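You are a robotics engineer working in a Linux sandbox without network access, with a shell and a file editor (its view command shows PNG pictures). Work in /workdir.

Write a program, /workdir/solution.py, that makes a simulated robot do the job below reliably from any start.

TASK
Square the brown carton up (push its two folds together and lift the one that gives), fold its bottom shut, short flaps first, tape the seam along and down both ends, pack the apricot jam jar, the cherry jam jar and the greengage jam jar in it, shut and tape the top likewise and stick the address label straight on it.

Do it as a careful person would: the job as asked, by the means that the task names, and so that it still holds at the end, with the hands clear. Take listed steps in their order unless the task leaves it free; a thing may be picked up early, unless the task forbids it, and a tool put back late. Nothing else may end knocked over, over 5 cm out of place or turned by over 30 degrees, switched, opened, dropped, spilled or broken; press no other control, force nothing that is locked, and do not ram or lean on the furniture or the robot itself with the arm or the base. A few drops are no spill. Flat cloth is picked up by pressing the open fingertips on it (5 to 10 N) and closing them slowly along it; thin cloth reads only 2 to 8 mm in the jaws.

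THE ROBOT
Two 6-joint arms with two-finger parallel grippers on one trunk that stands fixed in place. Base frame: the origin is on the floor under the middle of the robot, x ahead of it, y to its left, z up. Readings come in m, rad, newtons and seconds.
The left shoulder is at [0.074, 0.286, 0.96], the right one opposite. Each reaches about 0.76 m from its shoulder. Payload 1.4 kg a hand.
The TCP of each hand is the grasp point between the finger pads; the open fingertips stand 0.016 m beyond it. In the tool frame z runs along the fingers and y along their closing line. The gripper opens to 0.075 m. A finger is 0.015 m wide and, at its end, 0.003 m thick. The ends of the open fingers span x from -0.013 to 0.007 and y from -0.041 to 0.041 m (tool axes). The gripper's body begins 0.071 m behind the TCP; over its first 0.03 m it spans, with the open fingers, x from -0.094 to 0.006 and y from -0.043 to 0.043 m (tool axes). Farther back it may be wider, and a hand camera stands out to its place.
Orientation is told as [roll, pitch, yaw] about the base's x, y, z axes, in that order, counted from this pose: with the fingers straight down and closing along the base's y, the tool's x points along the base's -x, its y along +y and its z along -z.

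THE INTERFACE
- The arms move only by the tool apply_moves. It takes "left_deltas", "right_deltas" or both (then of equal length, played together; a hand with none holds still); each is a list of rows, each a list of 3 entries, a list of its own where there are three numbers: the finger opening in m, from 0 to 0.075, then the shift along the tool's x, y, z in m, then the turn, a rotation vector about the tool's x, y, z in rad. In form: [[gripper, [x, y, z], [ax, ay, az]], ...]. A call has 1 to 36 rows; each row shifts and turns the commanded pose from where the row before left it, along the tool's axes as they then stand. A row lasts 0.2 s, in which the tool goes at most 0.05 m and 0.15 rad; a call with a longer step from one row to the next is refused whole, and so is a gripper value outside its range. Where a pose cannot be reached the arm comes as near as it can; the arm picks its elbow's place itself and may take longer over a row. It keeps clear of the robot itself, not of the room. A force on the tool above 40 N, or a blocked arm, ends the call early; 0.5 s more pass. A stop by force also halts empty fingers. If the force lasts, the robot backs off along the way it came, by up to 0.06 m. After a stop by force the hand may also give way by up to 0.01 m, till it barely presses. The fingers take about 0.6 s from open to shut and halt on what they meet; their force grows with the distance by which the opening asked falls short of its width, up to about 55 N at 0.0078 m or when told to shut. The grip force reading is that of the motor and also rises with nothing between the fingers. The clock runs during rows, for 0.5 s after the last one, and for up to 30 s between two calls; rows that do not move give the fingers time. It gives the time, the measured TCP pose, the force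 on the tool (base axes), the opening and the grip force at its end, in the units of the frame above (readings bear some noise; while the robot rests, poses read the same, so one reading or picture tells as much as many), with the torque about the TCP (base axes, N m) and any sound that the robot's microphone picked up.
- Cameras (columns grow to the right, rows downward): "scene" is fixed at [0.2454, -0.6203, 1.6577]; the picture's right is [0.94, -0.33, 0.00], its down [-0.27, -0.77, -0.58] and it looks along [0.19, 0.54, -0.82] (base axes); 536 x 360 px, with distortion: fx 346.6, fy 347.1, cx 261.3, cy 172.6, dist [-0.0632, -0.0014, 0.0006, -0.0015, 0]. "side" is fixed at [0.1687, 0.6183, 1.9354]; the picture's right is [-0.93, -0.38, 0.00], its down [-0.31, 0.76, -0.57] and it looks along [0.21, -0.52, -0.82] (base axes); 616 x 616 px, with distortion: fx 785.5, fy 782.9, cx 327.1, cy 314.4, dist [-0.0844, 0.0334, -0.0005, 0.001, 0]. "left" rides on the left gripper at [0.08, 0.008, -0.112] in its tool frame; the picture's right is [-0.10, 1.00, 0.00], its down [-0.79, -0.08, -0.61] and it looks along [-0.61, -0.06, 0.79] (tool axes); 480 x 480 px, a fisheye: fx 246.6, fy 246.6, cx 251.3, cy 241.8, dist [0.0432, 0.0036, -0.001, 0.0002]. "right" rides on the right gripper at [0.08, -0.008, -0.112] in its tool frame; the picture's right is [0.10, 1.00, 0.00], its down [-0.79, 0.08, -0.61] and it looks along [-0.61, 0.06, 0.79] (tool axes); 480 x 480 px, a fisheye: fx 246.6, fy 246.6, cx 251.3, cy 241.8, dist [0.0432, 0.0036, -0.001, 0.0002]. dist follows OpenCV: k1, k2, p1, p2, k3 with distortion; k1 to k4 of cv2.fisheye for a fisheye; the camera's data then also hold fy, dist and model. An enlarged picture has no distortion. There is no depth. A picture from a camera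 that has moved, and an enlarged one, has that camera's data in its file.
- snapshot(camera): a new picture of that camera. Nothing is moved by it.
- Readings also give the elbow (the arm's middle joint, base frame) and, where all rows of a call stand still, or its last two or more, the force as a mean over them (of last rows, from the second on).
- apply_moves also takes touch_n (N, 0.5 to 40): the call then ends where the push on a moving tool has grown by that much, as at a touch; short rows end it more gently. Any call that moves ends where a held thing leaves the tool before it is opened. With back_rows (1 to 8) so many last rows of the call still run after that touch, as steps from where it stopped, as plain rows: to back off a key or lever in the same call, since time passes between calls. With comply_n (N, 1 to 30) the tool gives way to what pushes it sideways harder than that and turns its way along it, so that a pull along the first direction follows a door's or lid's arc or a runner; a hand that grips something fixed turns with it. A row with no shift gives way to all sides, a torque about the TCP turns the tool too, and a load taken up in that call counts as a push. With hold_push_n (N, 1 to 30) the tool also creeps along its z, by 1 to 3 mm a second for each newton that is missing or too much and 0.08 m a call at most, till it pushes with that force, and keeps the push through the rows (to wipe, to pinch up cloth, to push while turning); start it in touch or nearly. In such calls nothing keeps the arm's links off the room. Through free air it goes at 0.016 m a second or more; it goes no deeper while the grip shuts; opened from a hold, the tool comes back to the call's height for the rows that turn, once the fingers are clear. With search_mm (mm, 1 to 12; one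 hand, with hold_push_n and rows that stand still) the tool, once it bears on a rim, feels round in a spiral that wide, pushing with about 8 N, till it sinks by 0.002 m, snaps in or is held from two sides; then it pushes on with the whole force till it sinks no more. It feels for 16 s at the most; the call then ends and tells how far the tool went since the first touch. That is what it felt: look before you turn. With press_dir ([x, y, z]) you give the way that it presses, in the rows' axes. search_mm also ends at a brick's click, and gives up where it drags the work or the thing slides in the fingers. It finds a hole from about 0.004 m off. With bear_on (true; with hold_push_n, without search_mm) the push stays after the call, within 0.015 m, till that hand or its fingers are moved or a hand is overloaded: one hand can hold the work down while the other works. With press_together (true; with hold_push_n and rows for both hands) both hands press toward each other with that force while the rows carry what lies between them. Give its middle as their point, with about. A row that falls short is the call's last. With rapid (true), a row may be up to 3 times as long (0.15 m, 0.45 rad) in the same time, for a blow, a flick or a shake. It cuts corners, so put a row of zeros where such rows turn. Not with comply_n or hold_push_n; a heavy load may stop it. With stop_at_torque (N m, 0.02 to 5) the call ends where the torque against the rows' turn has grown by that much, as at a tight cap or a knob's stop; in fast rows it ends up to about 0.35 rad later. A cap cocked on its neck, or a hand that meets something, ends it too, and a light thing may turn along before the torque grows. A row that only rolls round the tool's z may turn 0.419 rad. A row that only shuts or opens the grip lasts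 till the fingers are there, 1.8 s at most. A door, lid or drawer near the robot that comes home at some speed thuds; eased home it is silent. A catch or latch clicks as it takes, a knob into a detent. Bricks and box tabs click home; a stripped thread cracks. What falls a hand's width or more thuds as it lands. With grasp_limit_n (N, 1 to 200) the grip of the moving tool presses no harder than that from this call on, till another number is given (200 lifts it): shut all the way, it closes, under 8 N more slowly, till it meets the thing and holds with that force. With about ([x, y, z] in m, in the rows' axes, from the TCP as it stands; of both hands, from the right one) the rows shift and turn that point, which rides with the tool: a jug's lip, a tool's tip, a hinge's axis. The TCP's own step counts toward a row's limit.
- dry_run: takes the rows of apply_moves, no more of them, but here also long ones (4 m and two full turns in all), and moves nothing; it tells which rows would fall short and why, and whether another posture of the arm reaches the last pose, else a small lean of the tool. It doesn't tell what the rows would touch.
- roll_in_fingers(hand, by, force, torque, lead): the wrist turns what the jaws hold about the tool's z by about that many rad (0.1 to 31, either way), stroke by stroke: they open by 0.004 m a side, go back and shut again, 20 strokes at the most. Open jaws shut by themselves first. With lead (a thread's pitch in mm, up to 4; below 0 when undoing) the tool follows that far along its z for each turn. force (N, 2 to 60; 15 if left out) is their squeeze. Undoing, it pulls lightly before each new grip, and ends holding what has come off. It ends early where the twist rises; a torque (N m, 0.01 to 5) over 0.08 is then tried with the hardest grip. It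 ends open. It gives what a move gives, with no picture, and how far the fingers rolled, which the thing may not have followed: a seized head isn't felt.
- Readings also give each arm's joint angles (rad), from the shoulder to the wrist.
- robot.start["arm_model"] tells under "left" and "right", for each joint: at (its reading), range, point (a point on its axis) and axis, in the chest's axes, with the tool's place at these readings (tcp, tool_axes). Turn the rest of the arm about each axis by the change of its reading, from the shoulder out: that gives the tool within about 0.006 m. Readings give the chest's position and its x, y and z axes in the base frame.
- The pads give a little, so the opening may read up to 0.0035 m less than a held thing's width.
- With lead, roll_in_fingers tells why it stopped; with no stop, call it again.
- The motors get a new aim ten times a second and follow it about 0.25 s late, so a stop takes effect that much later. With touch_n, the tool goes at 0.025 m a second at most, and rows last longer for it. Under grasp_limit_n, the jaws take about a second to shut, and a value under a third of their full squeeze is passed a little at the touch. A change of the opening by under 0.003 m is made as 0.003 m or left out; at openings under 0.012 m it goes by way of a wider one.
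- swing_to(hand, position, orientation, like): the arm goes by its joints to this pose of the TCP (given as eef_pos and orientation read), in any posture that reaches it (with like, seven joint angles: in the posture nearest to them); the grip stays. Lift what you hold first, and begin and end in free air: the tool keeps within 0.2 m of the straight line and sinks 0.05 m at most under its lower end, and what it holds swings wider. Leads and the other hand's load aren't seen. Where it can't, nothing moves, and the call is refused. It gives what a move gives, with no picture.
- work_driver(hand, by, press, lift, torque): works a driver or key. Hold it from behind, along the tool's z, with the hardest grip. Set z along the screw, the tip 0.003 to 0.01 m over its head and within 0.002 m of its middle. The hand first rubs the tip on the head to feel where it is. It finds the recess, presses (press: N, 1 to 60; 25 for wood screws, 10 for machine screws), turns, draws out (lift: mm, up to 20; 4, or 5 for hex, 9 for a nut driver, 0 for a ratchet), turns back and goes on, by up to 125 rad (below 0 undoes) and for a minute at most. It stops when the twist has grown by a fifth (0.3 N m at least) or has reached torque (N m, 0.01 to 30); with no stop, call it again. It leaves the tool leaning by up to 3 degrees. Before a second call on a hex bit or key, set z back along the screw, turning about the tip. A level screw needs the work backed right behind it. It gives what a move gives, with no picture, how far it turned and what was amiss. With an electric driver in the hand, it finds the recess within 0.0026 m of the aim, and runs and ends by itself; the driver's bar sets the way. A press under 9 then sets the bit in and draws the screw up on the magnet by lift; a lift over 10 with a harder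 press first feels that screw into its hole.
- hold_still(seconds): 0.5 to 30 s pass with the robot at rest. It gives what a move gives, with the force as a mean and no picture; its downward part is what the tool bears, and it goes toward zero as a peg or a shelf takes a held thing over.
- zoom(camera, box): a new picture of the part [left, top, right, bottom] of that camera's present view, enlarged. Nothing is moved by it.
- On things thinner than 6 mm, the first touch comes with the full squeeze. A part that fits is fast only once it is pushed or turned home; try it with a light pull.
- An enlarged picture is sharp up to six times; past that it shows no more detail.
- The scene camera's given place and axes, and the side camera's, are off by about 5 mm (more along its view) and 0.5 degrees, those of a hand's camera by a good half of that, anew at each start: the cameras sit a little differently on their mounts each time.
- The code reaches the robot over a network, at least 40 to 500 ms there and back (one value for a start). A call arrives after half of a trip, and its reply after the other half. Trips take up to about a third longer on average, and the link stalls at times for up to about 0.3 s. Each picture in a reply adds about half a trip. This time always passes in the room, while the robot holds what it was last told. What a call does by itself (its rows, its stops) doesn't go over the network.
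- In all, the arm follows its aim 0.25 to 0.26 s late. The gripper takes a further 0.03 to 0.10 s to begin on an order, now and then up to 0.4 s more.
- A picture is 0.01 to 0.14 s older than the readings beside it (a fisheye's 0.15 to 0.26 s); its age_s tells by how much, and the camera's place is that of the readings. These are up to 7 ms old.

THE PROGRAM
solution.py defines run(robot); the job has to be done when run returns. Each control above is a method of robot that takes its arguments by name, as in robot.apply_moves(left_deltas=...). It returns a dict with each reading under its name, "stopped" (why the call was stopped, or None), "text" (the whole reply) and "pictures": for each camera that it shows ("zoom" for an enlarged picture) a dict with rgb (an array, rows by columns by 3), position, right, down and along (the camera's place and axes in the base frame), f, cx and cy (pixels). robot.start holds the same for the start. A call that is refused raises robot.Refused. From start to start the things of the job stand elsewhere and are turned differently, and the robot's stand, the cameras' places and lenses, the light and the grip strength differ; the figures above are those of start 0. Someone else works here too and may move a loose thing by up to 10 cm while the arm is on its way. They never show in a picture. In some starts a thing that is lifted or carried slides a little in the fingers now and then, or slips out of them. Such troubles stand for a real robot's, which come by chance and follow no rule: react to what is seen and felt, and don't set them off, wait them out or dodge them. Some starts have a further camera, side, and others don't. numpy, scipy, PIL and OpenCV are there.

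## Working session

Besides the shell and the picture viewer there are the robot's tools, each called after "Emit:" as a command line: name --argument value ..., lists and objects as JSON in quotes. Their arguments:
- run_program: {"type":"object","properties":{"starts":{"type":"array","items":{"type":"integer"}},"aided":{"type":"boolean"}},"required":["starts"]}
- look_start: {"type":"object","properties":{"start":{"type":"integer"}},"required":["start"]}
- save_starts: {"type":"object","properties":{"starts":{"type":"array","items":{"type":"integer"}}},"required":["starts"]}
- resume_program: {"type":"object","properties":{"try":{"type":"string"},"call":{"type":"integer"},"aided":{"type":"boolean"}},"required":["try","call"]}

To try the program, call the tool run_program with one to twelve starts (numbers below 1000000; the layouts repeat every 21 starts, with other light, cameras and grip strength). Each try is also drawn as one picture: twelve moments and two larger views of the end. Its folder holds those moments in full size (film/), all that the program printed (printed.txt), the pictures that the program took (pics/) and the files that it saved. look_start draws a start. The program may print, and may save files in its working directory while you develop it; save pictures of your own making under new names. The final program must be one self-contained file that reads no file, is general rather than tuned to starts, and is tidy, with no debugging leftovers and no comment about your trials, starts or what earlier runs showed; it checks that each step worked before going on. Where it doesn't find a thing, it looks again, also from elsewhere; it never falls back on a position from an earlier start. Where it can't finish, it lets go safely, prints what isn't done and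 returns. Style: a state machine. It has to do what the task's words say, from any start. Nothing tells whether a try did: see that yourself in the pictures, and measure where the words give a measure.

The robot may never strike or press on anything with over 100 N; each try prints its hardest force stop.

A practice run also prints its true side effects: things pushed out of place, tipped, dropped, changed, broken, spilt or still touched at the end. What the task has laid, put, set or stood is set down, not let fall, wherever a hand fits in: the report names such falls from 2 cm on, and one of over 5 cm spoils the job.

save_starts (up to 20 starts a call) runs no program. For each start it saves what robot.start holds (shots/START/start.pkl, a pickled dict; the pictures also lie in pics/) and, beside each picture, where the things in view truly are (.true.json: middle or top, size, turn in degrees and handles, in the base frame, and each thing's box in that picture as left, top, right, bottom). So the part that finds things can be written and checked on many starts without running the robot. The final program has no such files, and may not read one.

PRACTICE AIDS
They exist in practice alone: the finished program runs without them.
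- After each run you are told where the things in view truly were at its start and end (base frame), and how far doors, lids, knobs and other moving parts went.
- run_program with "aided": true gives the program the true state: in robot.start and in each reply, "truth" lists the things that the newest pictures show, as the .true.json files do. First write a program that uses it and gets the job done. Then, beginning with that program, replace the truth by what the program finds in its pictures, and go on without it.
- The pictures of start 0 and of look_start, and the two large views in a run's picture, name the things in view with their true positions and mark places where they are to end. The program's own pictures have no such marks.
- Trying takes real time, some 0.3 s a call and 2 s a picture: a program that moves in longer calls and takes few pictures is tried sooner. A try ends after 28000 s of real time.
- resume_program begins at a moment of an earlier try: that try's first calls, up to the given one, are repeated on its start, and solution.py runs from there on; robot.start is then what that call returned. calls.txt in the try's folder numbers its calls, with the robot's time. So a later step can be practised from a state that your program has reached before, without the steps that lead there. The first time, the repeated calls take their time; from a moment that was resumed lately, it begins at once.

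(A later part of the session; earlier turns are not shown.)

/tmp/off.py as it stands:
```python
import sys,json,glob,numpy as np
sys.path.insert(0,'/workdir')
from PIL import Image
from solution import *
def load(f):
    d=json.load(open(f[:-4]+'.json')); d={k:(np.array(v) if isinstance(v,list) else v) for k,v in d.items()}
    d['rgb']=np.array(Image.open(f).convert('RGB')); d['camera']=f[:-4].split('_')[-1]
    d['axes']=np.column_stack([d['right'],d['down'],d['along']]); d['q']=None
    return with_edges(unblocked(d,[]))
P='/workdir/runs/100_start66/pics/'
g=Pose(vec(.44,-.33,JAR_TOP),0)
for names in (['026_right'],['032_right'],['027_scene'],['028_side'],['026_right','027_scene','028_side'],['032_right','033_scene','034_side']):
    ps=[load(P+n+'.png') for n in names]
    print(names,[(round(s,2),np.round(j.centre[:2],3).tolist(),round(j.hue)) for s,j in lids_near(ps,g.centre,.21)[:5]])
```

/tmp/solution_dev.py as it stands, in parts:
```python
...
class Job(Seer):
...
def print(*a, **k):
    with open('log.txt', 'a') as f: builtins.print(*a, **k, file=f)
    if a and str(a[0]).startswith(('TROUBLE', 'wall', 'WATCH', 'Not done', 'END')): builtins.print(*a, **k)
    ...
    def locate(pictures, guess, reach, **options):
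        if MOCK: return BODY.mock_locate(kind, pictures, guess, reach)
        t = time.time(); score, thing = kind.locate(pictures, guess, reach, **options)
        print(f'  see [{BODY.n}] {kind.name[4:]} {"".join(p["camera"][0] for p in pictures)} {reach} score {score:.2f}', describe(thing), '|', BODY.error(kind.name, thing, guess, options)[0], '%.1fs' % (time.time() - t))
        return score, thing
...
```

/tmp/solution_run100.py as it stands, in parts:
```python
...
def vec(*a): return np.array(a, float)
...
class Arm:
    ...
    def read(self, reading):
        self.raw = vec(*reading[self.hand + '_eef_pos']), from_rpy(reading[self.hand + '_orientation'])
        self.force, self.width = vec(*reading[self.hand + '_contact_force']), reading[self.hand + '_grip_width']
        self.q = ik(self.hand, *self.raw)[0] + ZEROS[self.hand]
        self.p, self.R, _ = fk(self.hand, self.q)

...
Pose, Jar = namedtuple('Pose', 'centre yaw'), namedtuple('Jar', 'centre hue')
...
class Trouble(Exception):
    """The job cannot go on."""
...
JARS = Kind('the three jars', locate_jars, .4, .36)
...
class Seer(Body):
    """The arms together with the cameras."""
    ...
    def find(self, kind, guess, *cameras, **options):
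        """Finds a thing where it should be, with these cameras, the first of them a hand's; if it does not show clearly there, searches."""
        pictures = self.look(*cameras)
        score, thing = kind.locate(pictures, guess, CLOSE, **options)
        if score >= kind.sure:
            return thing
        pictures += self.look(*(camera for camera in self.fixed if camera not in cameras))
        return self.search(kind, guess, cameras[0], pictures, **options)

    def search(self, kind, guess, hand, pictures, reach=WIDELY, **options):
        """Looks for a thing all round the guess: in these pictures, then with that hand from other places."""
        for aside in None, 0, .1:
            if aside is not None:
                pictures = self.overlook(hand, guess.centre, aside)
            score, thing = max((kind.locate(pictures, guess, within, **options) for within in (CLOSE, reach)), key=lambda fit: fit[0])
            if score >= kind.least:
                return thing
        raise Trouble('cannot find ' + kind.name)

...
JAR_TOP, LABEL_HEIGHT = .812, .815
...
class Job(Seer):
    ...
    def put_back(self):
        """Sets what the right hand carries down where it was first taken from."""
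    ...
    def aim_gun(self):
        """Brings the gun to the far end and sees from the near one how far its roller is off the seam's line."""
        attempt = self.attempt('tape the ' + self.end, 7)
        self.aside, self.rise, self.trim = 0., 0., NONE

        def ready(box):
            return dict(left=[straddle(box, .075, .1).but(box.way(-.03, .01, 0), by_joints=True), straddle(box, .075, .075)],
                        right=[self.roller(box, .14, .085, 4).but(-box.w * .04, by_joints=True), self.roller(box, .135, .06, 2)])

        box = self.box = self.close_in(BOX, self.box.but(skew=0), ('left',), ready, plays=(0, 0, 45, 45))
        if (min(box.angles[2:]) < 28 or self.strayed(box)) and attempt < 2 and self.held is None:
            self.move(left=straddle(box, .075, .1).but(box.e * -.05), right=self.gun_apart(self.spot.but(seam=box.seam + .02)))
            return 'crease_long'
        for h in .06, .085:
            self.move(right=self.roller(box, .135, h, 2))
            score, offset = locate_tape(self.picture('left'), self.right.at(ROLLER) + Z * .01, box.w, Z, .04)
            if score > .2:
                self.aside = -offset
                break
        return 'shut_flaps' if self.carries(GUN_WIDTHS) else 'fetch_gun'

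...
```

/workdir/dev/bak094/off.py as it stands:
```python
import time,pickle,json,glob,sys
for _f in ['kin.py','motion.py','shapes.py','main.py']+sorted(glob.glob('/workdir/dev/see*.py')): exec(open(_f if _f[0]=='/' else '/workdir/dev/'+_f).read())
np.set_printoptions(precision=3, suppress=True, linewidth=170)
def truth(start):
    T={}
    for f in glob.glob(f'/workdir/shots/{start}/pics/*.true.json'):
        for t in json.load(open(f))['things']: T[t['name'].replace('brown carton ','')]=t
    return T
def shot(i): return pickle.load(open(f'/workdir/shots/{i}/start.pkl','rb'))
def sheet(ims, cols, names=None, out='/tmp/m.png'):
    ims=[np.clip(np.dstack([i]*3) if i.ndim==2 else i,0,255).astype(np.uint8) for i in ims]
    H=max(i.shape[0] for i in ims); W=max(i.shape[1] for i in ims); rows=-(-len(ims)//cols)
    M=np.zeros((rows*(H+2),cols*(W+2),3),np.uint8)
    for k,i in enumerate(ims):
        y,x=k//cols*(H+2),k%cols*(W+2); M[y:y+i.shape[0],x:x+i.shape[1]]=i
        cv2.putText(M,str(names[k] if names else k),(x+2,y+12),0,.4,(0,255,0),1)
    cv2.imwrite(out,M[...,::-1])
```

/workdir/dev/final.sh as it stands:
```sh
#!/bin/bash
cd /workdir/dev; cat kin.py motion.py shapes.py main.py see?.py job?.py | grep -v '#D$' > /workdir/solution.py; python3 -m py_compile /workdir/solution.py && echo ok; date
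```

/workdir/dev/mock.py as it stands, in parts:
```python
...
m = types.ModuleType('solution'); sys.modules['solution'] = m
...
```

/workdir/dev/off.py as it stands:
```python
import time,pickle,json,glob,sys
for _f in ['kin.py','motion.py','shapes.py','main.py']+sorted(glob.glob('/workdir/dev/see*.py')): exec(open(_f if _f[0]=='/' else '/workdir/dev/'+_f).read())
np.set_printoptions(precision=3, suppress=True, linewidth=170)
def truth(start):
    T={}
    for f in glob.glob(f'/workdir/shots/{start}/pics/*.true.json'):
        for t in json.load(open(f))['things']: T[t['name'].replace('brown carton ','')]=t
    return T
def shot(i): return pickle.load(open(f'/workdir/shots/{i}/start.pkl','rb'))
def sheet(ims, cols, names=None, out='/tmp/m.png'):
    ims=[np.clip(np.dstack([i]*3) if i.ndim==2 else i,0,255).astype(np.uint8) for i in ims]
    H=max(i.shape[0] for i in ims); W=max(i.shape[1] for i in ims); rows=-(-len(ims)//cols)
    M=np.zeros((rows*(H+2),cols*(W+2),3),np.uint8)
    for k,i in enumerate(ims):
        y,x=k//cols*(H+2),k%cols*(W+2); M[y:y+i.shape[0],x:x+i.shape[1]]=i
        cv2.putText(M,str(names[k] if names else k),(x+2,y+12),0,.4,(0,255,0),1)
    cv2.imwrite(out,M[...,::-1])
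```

View /tmp/t.png

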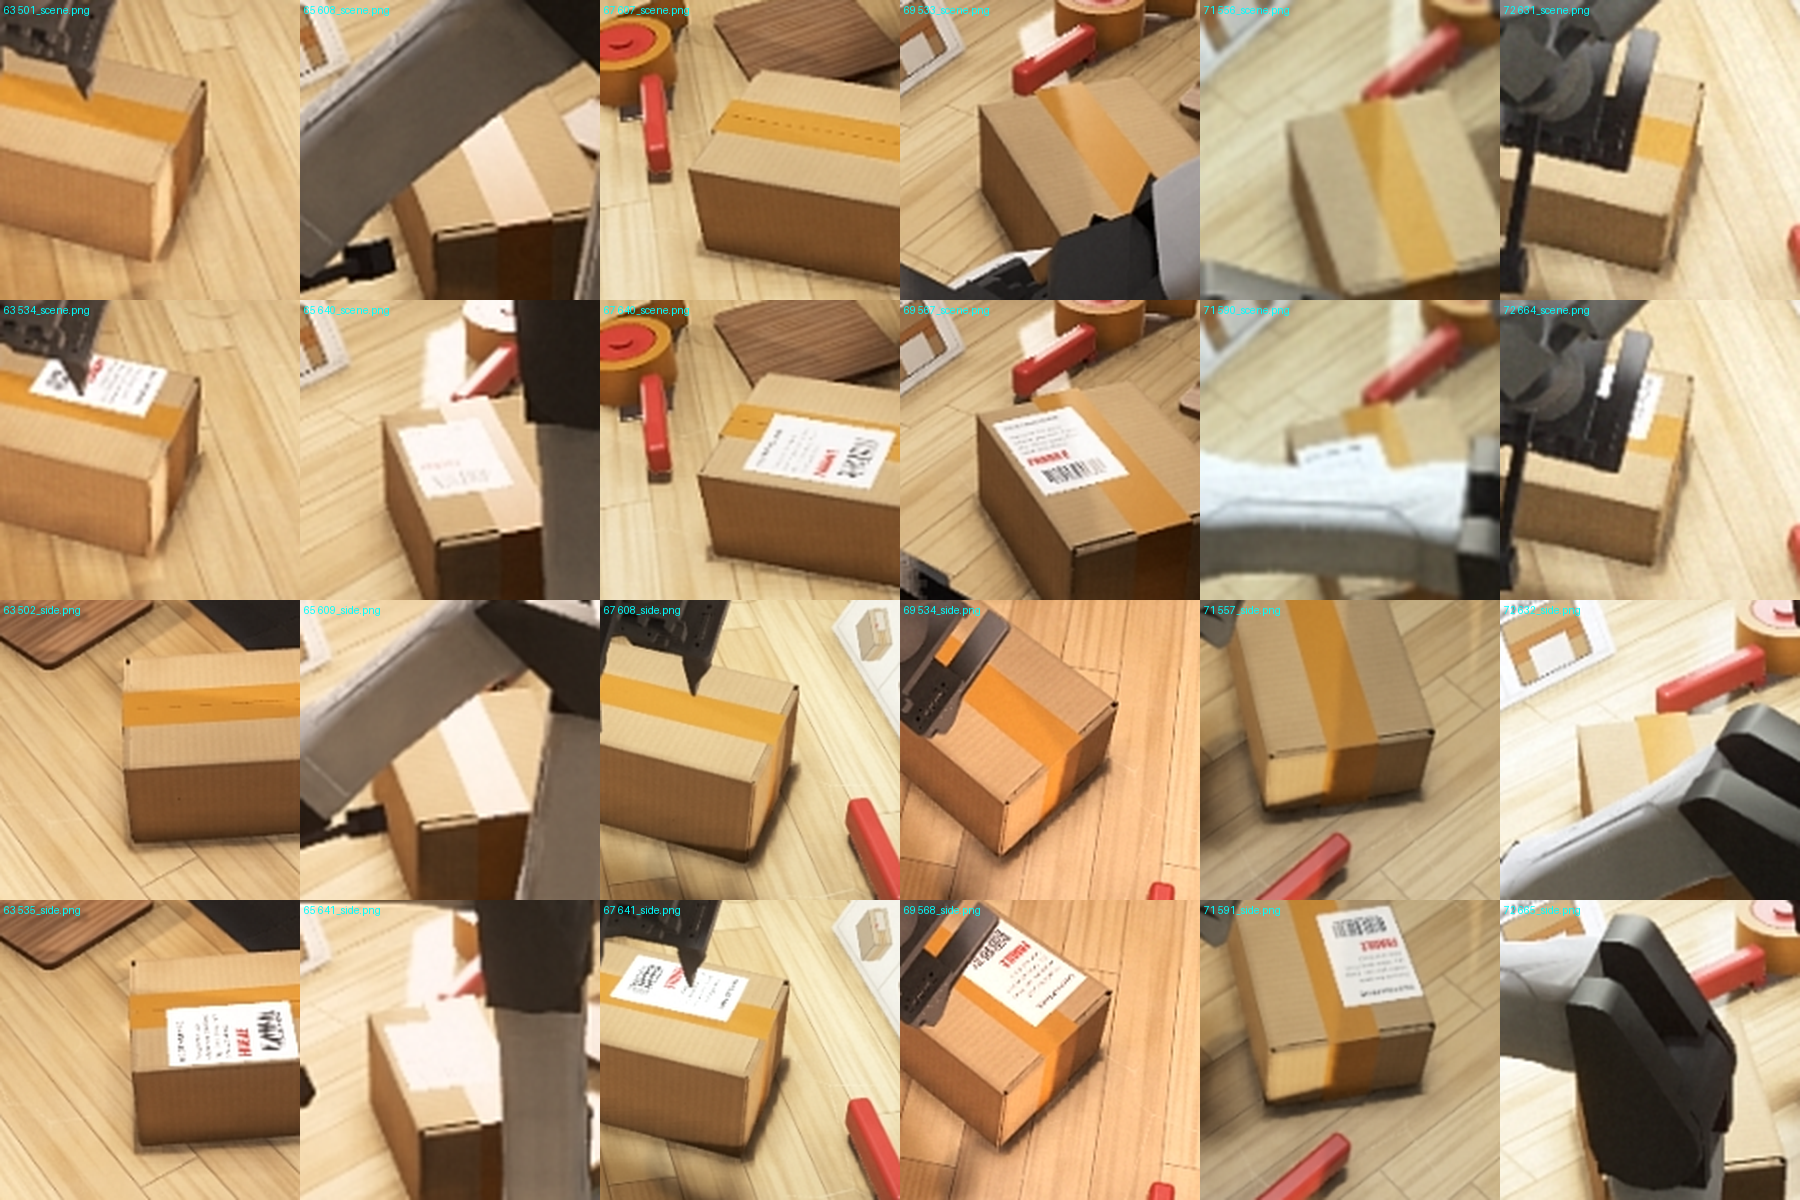

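```bash
cd /workdir && sed -n 1153,1166p solution.py | cut -c1-170; grep -n "def let_go" -A16 solution.py | cut -c1-170; python3 - <<'E'
import glob
def sub(old,new):
    hits=[f for f in glob.glob('dev/see?.py')+glob.glob('dev/job?.py') if old in open(f).read()]
    assert len(hits)==1,(old,hits)
    s=open(hits[0]).read(); assert s.count(old)==1
    open(hits[0],'w').write(s.replace(old,new))
sub('''        """Looks for a thing all round the guess: in these pictures, then with that hand from other places."""''',
    '''        """Looks for a thing all round the guess: in these pictures, then with that hand from other places, at last in its picture alone."""''')
sub('''                return thing
        raise Trouble('cannot find ' + kind.name)
''','''                return thing
        score, thing = kind.locate(pictures[:1], guess, reach, **options)
        if score < kind.sure:
            raise Trouble('cannot find ' + kind.name)
        return thing
''')
sub('''        """Brings the gun to the far end and sees from the near one how far its roller is off the seam's line."""
        attempt = self.attempt('tape the ' + self.end, 7)
''','''        """Brings the gun to the far end and sees from the near one how far its roller is off the seam's line.
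        If the taping keeps failing, the gun is laid down and gripped afresh."""
        attempt = self.attempt('tape the ' + self.end, 11)
        if attempt == 7:
            self.put_back()
            return 'fetch_gun'
''')
E
bash dev/final.sh; diff /tmp/solution_run100.py solution.py
cat > /tmp/off2.py <<'E'
exec(open('/tmp/off.py').read().split("for names in")[0])
import solution as S
class Stub:
    def __init__(s,sets): s.sets=list(sets)
    def overlook(s,hand,place,aside): return s.sets.pop(0)
A=[load(P+n+'.png') for n in ('026_right','027_scene','028_side')]; B=[load(P+n+'.png') for n in ('032_right','033_scene','034_side')]
print([(np.round(j.centre[:2],3).tolist(),round(j.hue)) for j in S.Seer.search(Stub([A,B]),JARS,g,'right',A,.21)])
try: print(S.Seer.search(Stub([A,B]),JARS,Pose(vec(.46,.05,JAR_TOP),0),'right',A,.12))
except Trouble as t: print('where no jars are:',t)
E
timeout 80 python3 /tmp/off2.py
```

```text
        way = [Aim(grip_at(tilt * (1 - k)) + box.way(0, .008, .012) * k, hanging(NONE, yaw, tilt + .35 * k)[0].R, opening, point=finger)
               for k in (.3, .65, 1)]
        self.move(right=down.but(grip=.012), rest=1)
        self.move(right=way, speed=.1)
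        clear = way[-1].but(R=rotv(box.e * .12) @ way[-1].R)
        self.move(right=[clear.but(box.way(0, .005, .055)), clear.but(box.way(0, -.06, .095))], speed=.12)
        try:
            self.box = self.search(BOX, self.spot.but(skew=.15), 'right', self.peer(self.spot, *HANDS), skew=.3)
        except Trouble:
            return 'regain_flat'
        self.done('square the carton up')
        self.park('left')
        return 'crease'

1767:    def let_go(self):
1768-        """Puts down what the hands hold and takes them out of the way."""
1769-        if self.right.load is not None:
1770-            self.move(right=raised(self.right.aim.but(force=NONE), .04), speed=.1)
1771-            self.put_back()
1772-        for hand, arm in self.arms.items():
1773-            free = arm.aim.but(force=NONE, grip=min(arm.width + .015, .075))
1774-            back = leaning(hand, free.but(free.R[:, 2] * -.04), -Y)
1775-            self.move(speed=.1, **{hand: [free, back, leaning(hand, back.but(Z * np.clip(1. - back.p[2], 0, .1)), -Y)]})
1776-        self.park(*HANDS)
1777-
1778-
1779-def run(robot):
1780-    job, state = Job(robot), 'survey'
1781-    try:
1782-        while state:
1783-            state = getattr(job, state)()
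ok
937c937
<         """Looks for a thing all round the guess: in these pictures, then with that hand from other places."""
---
>         """Looks for a thing all round the guess: in these pictures, then with that hand from other places, at last in its picture alone."""
944c944,947
<         raise Trouble('cannot find ' + kind.name)
---
>         score, thing = kind.locate(pictures[:1], guess, reach, **options)
>         if score < kind.sure:
>             raise Trouble('cannot find ' + kind.name)
>         return thing
1414,1415c1417,1422
<         """Brings the gun to the far end and sees from the near one how far its roller is off the seam's line."""
<         attempt = self.attempt('tape the ' + self.end, 7)
---
>         """Brings the gun to the far end and sees from the near one how far its roller is off the seam's line.
>         If the taping keeps failing, the gun is laid down and gripped afresh."""
>         attempt = self.attempt('tape the ' + self.end, 11)
>         if attempt == 7:
>             self.put_back()
>             return 'fetch_gun'
[([0.343, -0.299], 31), ([0.347, -0.407], 14), ([0.427, -0.353], 43)]
where no jars are: cannot find the three jars
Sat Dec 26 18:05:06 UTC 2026
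```

```bash
cd /workdir && sed -i "s/self.box = self.search(BOX, self.spot.but(skew=.15), 'right', self.peer(self.spot, \*HANDS), skew=.3)/self.box = self.search(BOX._replace(sure=math.inf), self.spot.but(skew=.15), 'right', self.peer(self.spot, *HANDS), skew=.3)/" dev/job1.py && bash dev/final.sh && diff /tmp/solution_run100.py solution.py | grep -c '^>' ; grep -n "sure=math.inf" solution.py | cut -c1-150; ls dev dev/*.sh; cat dev/mock.py | head -30; tail -25 dev/mock.py; cat dev/build.sh 2>/dev/null
```

```text
ok
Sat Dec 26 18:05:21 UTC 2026
12
1163:            self.box = self.search(BOX._replace(sure=math.inf), self.spot.but(skew=.15), 'right', self.peer(self.spot, *HANDS), skew=.3)
dev/final.sh
dev/mk.sh
dev/mockall.sh

dev:
ba0.py
ba1.py
ba2.py
ba3.py
bak094
bak096
bot0.py
col.py
dbg.py
dog.py
e1.py
e2.py
e_door.py
e_gun.py
e_long.py
e_over.py
e_pinhook.py
e_short.py
e_stand.py
e_tape.py
e_wedge.py
ev.py
final.sh
job0.py
job1.py
job2.py
job3.py
kin.py
main.py
mk.sh
mock.py
mockall.sh
mont.py
motion.py
off.py
old
reg.py
see0.py
see1.py
see2.py
see3.py
shapes.py
top.py
"""Runs /workdir/solution.py on an ideal arm with a frozen world: catches python errors, unreachable poses, near collisions."""
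import sys, os, pickle, json, glob, numpy as np, types, io, contextlib
starts = [int(a) for a in sys.argv[1:]] or [0]
os.makedirs('/tmp/mock', exist_ok=True); os.chdir('/tmp/mock')
m = types.ModuleType('solution'); sys.modules['solution'] = m
exec(compile(open('/workdir/solution.py').read(), 'solution.py', 'exec'), m.__dict__)
exec(open('/workdir/dev/col.py').read(), m.__dict__)
worst = {}; near = {}; seen = {}; COL = int(os.environ.get('COL', 1)); LIM = float(os.environ.get('LIM', .008))
m.MOCK = True
if not os.environ.get('V'): m.print = lambda *a, **k: print(start, *a) if 'TROUBLE' in str(a[0]) or (str(a[0]) == 'END' and (a[4] or a[6])) else None
oc = m.Arm.command
def cmd(self, aim):
    mg = m.margin(self.hand, aim.tcp, aim.R)
    if mg < worst.get(self.hand, (9,))[0]: worst[self.hand] = (mg, np.round(m.ik(self.hand, aim.tcp, aim.R)[0], 2), np.round(aim.tcp, 3))
    r = oc(self, aim)
    b = m.BODY
    if COL and b is not None:
        S = {h: m.hand_spheres(h, a.aim.tcp, a.aim.R, a.aim.grip, a.load is not None and a.load[0] > 3) for h, a in b.arms.items()}
        (n1, P1, r1), (n2, P2, r2) = S['left'], S['right']
        D = np.linalg.norm(P1[:, None] - P2[None], axis=2) - r1[:, None] - r2[None]; i, j = np.unravel_index(D.argmin(), D.shape)
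        note(('arms',), D[i, j] - .007, f'L{n1[i]}-R{n2[j]}(+7)')
        self.lead = r
        if all(hasattr(a, 'lead') for a in b.arms.values()): note(('GUARD',), m.arm_gap(b.left.lead, b.right.lead), '')
        note((self.hand, 'TRUNK'), m.trunk_gap(*r) - .012, '')
        if np.linalg.norm(r[0] - aim.tcp) > .088: note((self.hand, 'LEAD'), .088 - np.linalg.norm(r[0] - aim.tcp), '')
        n, P, rr = S[self.hand]
        keep = np.array([k != 'finger' for k in n])
        for name, c, Q, half in b.world():
            d = m.box_dist(P, c, Q, half) - rr
            if name.startswith('~'): d = np.where(keep, d, 1)
def read(self, r):
    oi(self, r)
    if hasattr(self, 'aim'):
        self.p, self.R, self.q, self.width = self.aim.tcp, self.aim.R, self.q_aim, self.aim.grip or getattr(m.BODY, 'mock_width', 0)
m.Arm.read = read
m.Dev.show = m.Dev.angles = m.Dev.jar_log = m.Dev.label_log = m.Dev.mark = lambda *a, **k: None
class R:
    class Refused(Exception): pass
    def rep(s, **k): return {**S, 'text': 'clock every row is in reach', 'clock': round(R.t, 1), **k}
    def apply_moves(s, **k):
        for h in m.HANDS:
            for g, d, w in k.get(h + '_deltas', []): assert np.linalg.norm(d) <= .05 and np.linalg.norm(w) <= .15 and 0 <= g <= .075
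        R.t += .7 + .2 * max(len(k.get(h + '_deltas', [])) for h in m.HANDS); return s.rep()
    def hold_still(s, seconds): R.t += seconds; return s.rep()
    def zoom(s, camera, box): return s.rep(pictures={'zoom': S['pictures'][camera]})
    def snapshot(s, camera): return {'text': '', 'stopped': None, 'pictures': S['pictures']}
    def __getattr__(s, n): return lambda **k: s.rep()
for start in starts:
    S = pickle.load(open(f'/workdir/shots/{start}/start.pkl', 'rb')); T = {}
    for f in glob.glob(f'/workdir/shots/{start}/pics/*.true.json'):
        for t in json.load(open(f))['things']: T[t['name']] = t
    S['truth'] = list(T.values()); R.start = S; R.t = 0; seen.clear(); m.BODY = None
    m.run(R())
print('sim time %.0f' % R.t, 'pictures', m.BODY.shots)
for k, v in REP.items(): print(*k, v[1], 'n=%d' % len(v[2]))
```

```bash
cd /workdir && cat dev/mk.sh; cp solution.py /tmp/final.py; bash dev/mk.sh >/dev/null 2>&1; cp solution.py /tmp/devsol.py; bash dev/final.sh; cmp solution.py /tmp/final.py && echo "clean build in place"
python3 - <<'E'
s=open('/workdir/dev/mock.py').read().replace("open('/workdir/solution.py')","open('/tmp/devsol.py')")
s=s.replace("for start in starts:","""def wrap(name):
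    f=getattr(m.Job,name)
    def g(self):
        if name=='check_tape' and self.end=='top' and self.attempts['tape the top']<7: r='aim_gun'
        else: r=f(self)
        if self.end=='top': sys.stdout.write(f'{name}->{r} {self.attempts.get("tape the top")}\\n')
        return r
    setattr(m.Job,name,g)
for n in ('check_tape','aim_gun','fetch_gun','return_gun'): wrap(n)
for start in starts:""")
open('/tmp/mock2.py','w').write(s)
E
COL=0 timeout 200 python3 /tmp/mock2.py 17 2>&1 | tail -32 | cut -c1-200
```

```text
#!/bin/bash
# usage: [RES=run/state_N.pkl] [FROM=state] [UNTIL=state] [DOG=s] ./mk.sh [extra files after dbg.py]
cd /workdir/dev; (cat kin.py motion.py shapes.py main.py $(ls see*.py 2>/dev/null) job?.py dbg.py "$@"; if [ -n "$RES" ]; then echo "STATE = '$(base64 -w0 /workdir/runs/$RES)'"; fi; [ -n "$FROM" ] && echo "FROM = '$FROM'"; [ -n "$UNTIL" ] && echo "UNTIL = '$UNTIL'"; sed "s/DOGTIME/${DOG:-600}/g" dog.py) > /workdir/solution.py; python3 -m py_compile /workdir/solution.py && echo ok; date
ok
clean build in place
fetch_gun->aim_gun None
aim_gun->shut_flaps 0
check_tape->aim_gun 0
aim_gun->shut_flaps 1
check_tape->aim_gun 1
aim_gun->shut_flaps 2
check_tape->aim_gun 2
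aim_gun->shut_flaps 3
check_tape->aim_gun 3
aim_gun->shut_flaps 4
check_tape->aim_gun 4
aim_gun->shut_flaps 5
check_tape->aim_gun 5
aim_gun->shut_flaps 6
check_tape->aim_gun 6
aim_gun->fetch_gun 7
fetch_gun->aim_gun 7
aim_gun->shut_flaps 8
check_tape->return_gun 8
return_gun->fetch_label 8
17 END stick t=1242.9 retries {'pick up the tape gun for the top': 2, 'tape the top': 9, 'tape round the far edge of the top': 8, 'tape round the near edge of the top': 8} undone 0 []
sim time 1243 pictures 112
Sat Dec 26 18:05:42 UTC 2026
```

```bash
cd /workdir && cmp solution.py /tmp/final.py && python3 -c "import solution; print(solution.run)" && grep -c "MOCK\|self.show\|#D\|truth\|open(" solution.py; diff /tmp/solution_run100.py solution.py | cut -c1-140
```

```text
<function run at 0x7f5721714860>
0
937c937
<         """Looks for a thing all round the guess: in these pictures, then with that hand from other places."""
---
>         """Looks for a thing all round the guess: in these pictures, then with that hand from other places, at last in its picture alone."
944c944,947
<         raise Trouble('cannot find ' + kind.name)
---
>         score, thing = kind.locate(pictures[:1], guess, reach, **options)
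>         if score < kind.sure:
>             raise Trouble('cannot find ' + kind.name)
>         return thing
1160c1163
<             self.box = self.search(BOX, self.spot.but(skew=.15), 'right', self.peer(self.spot, *HANDS), skew=.3)
---
>             self.box = self.search(BOX._replace(sure=math.inf), self.spot.but(skew=.15), 'right', self.peer(self.spot, *HANDS), skew=.3)
1414,1415c1417,1422
<         """Brings the gun to the far end and sees from the near one how far its roller is off the seam's line."""
<         attempt = self.attempt('tape the ' + self.end, 7)
---
>         """Brings the gun to the far end and sees from the near one how far its roller is off the seam's line.
>         If the taping keeps failing, the gun is laid down and gripped afresh."""
>         attempt = self.attempt('tape the ' + self.end, 11)
>         if attempt == 7:
>             self.put_back()
>             return 'fetch_gun'
```

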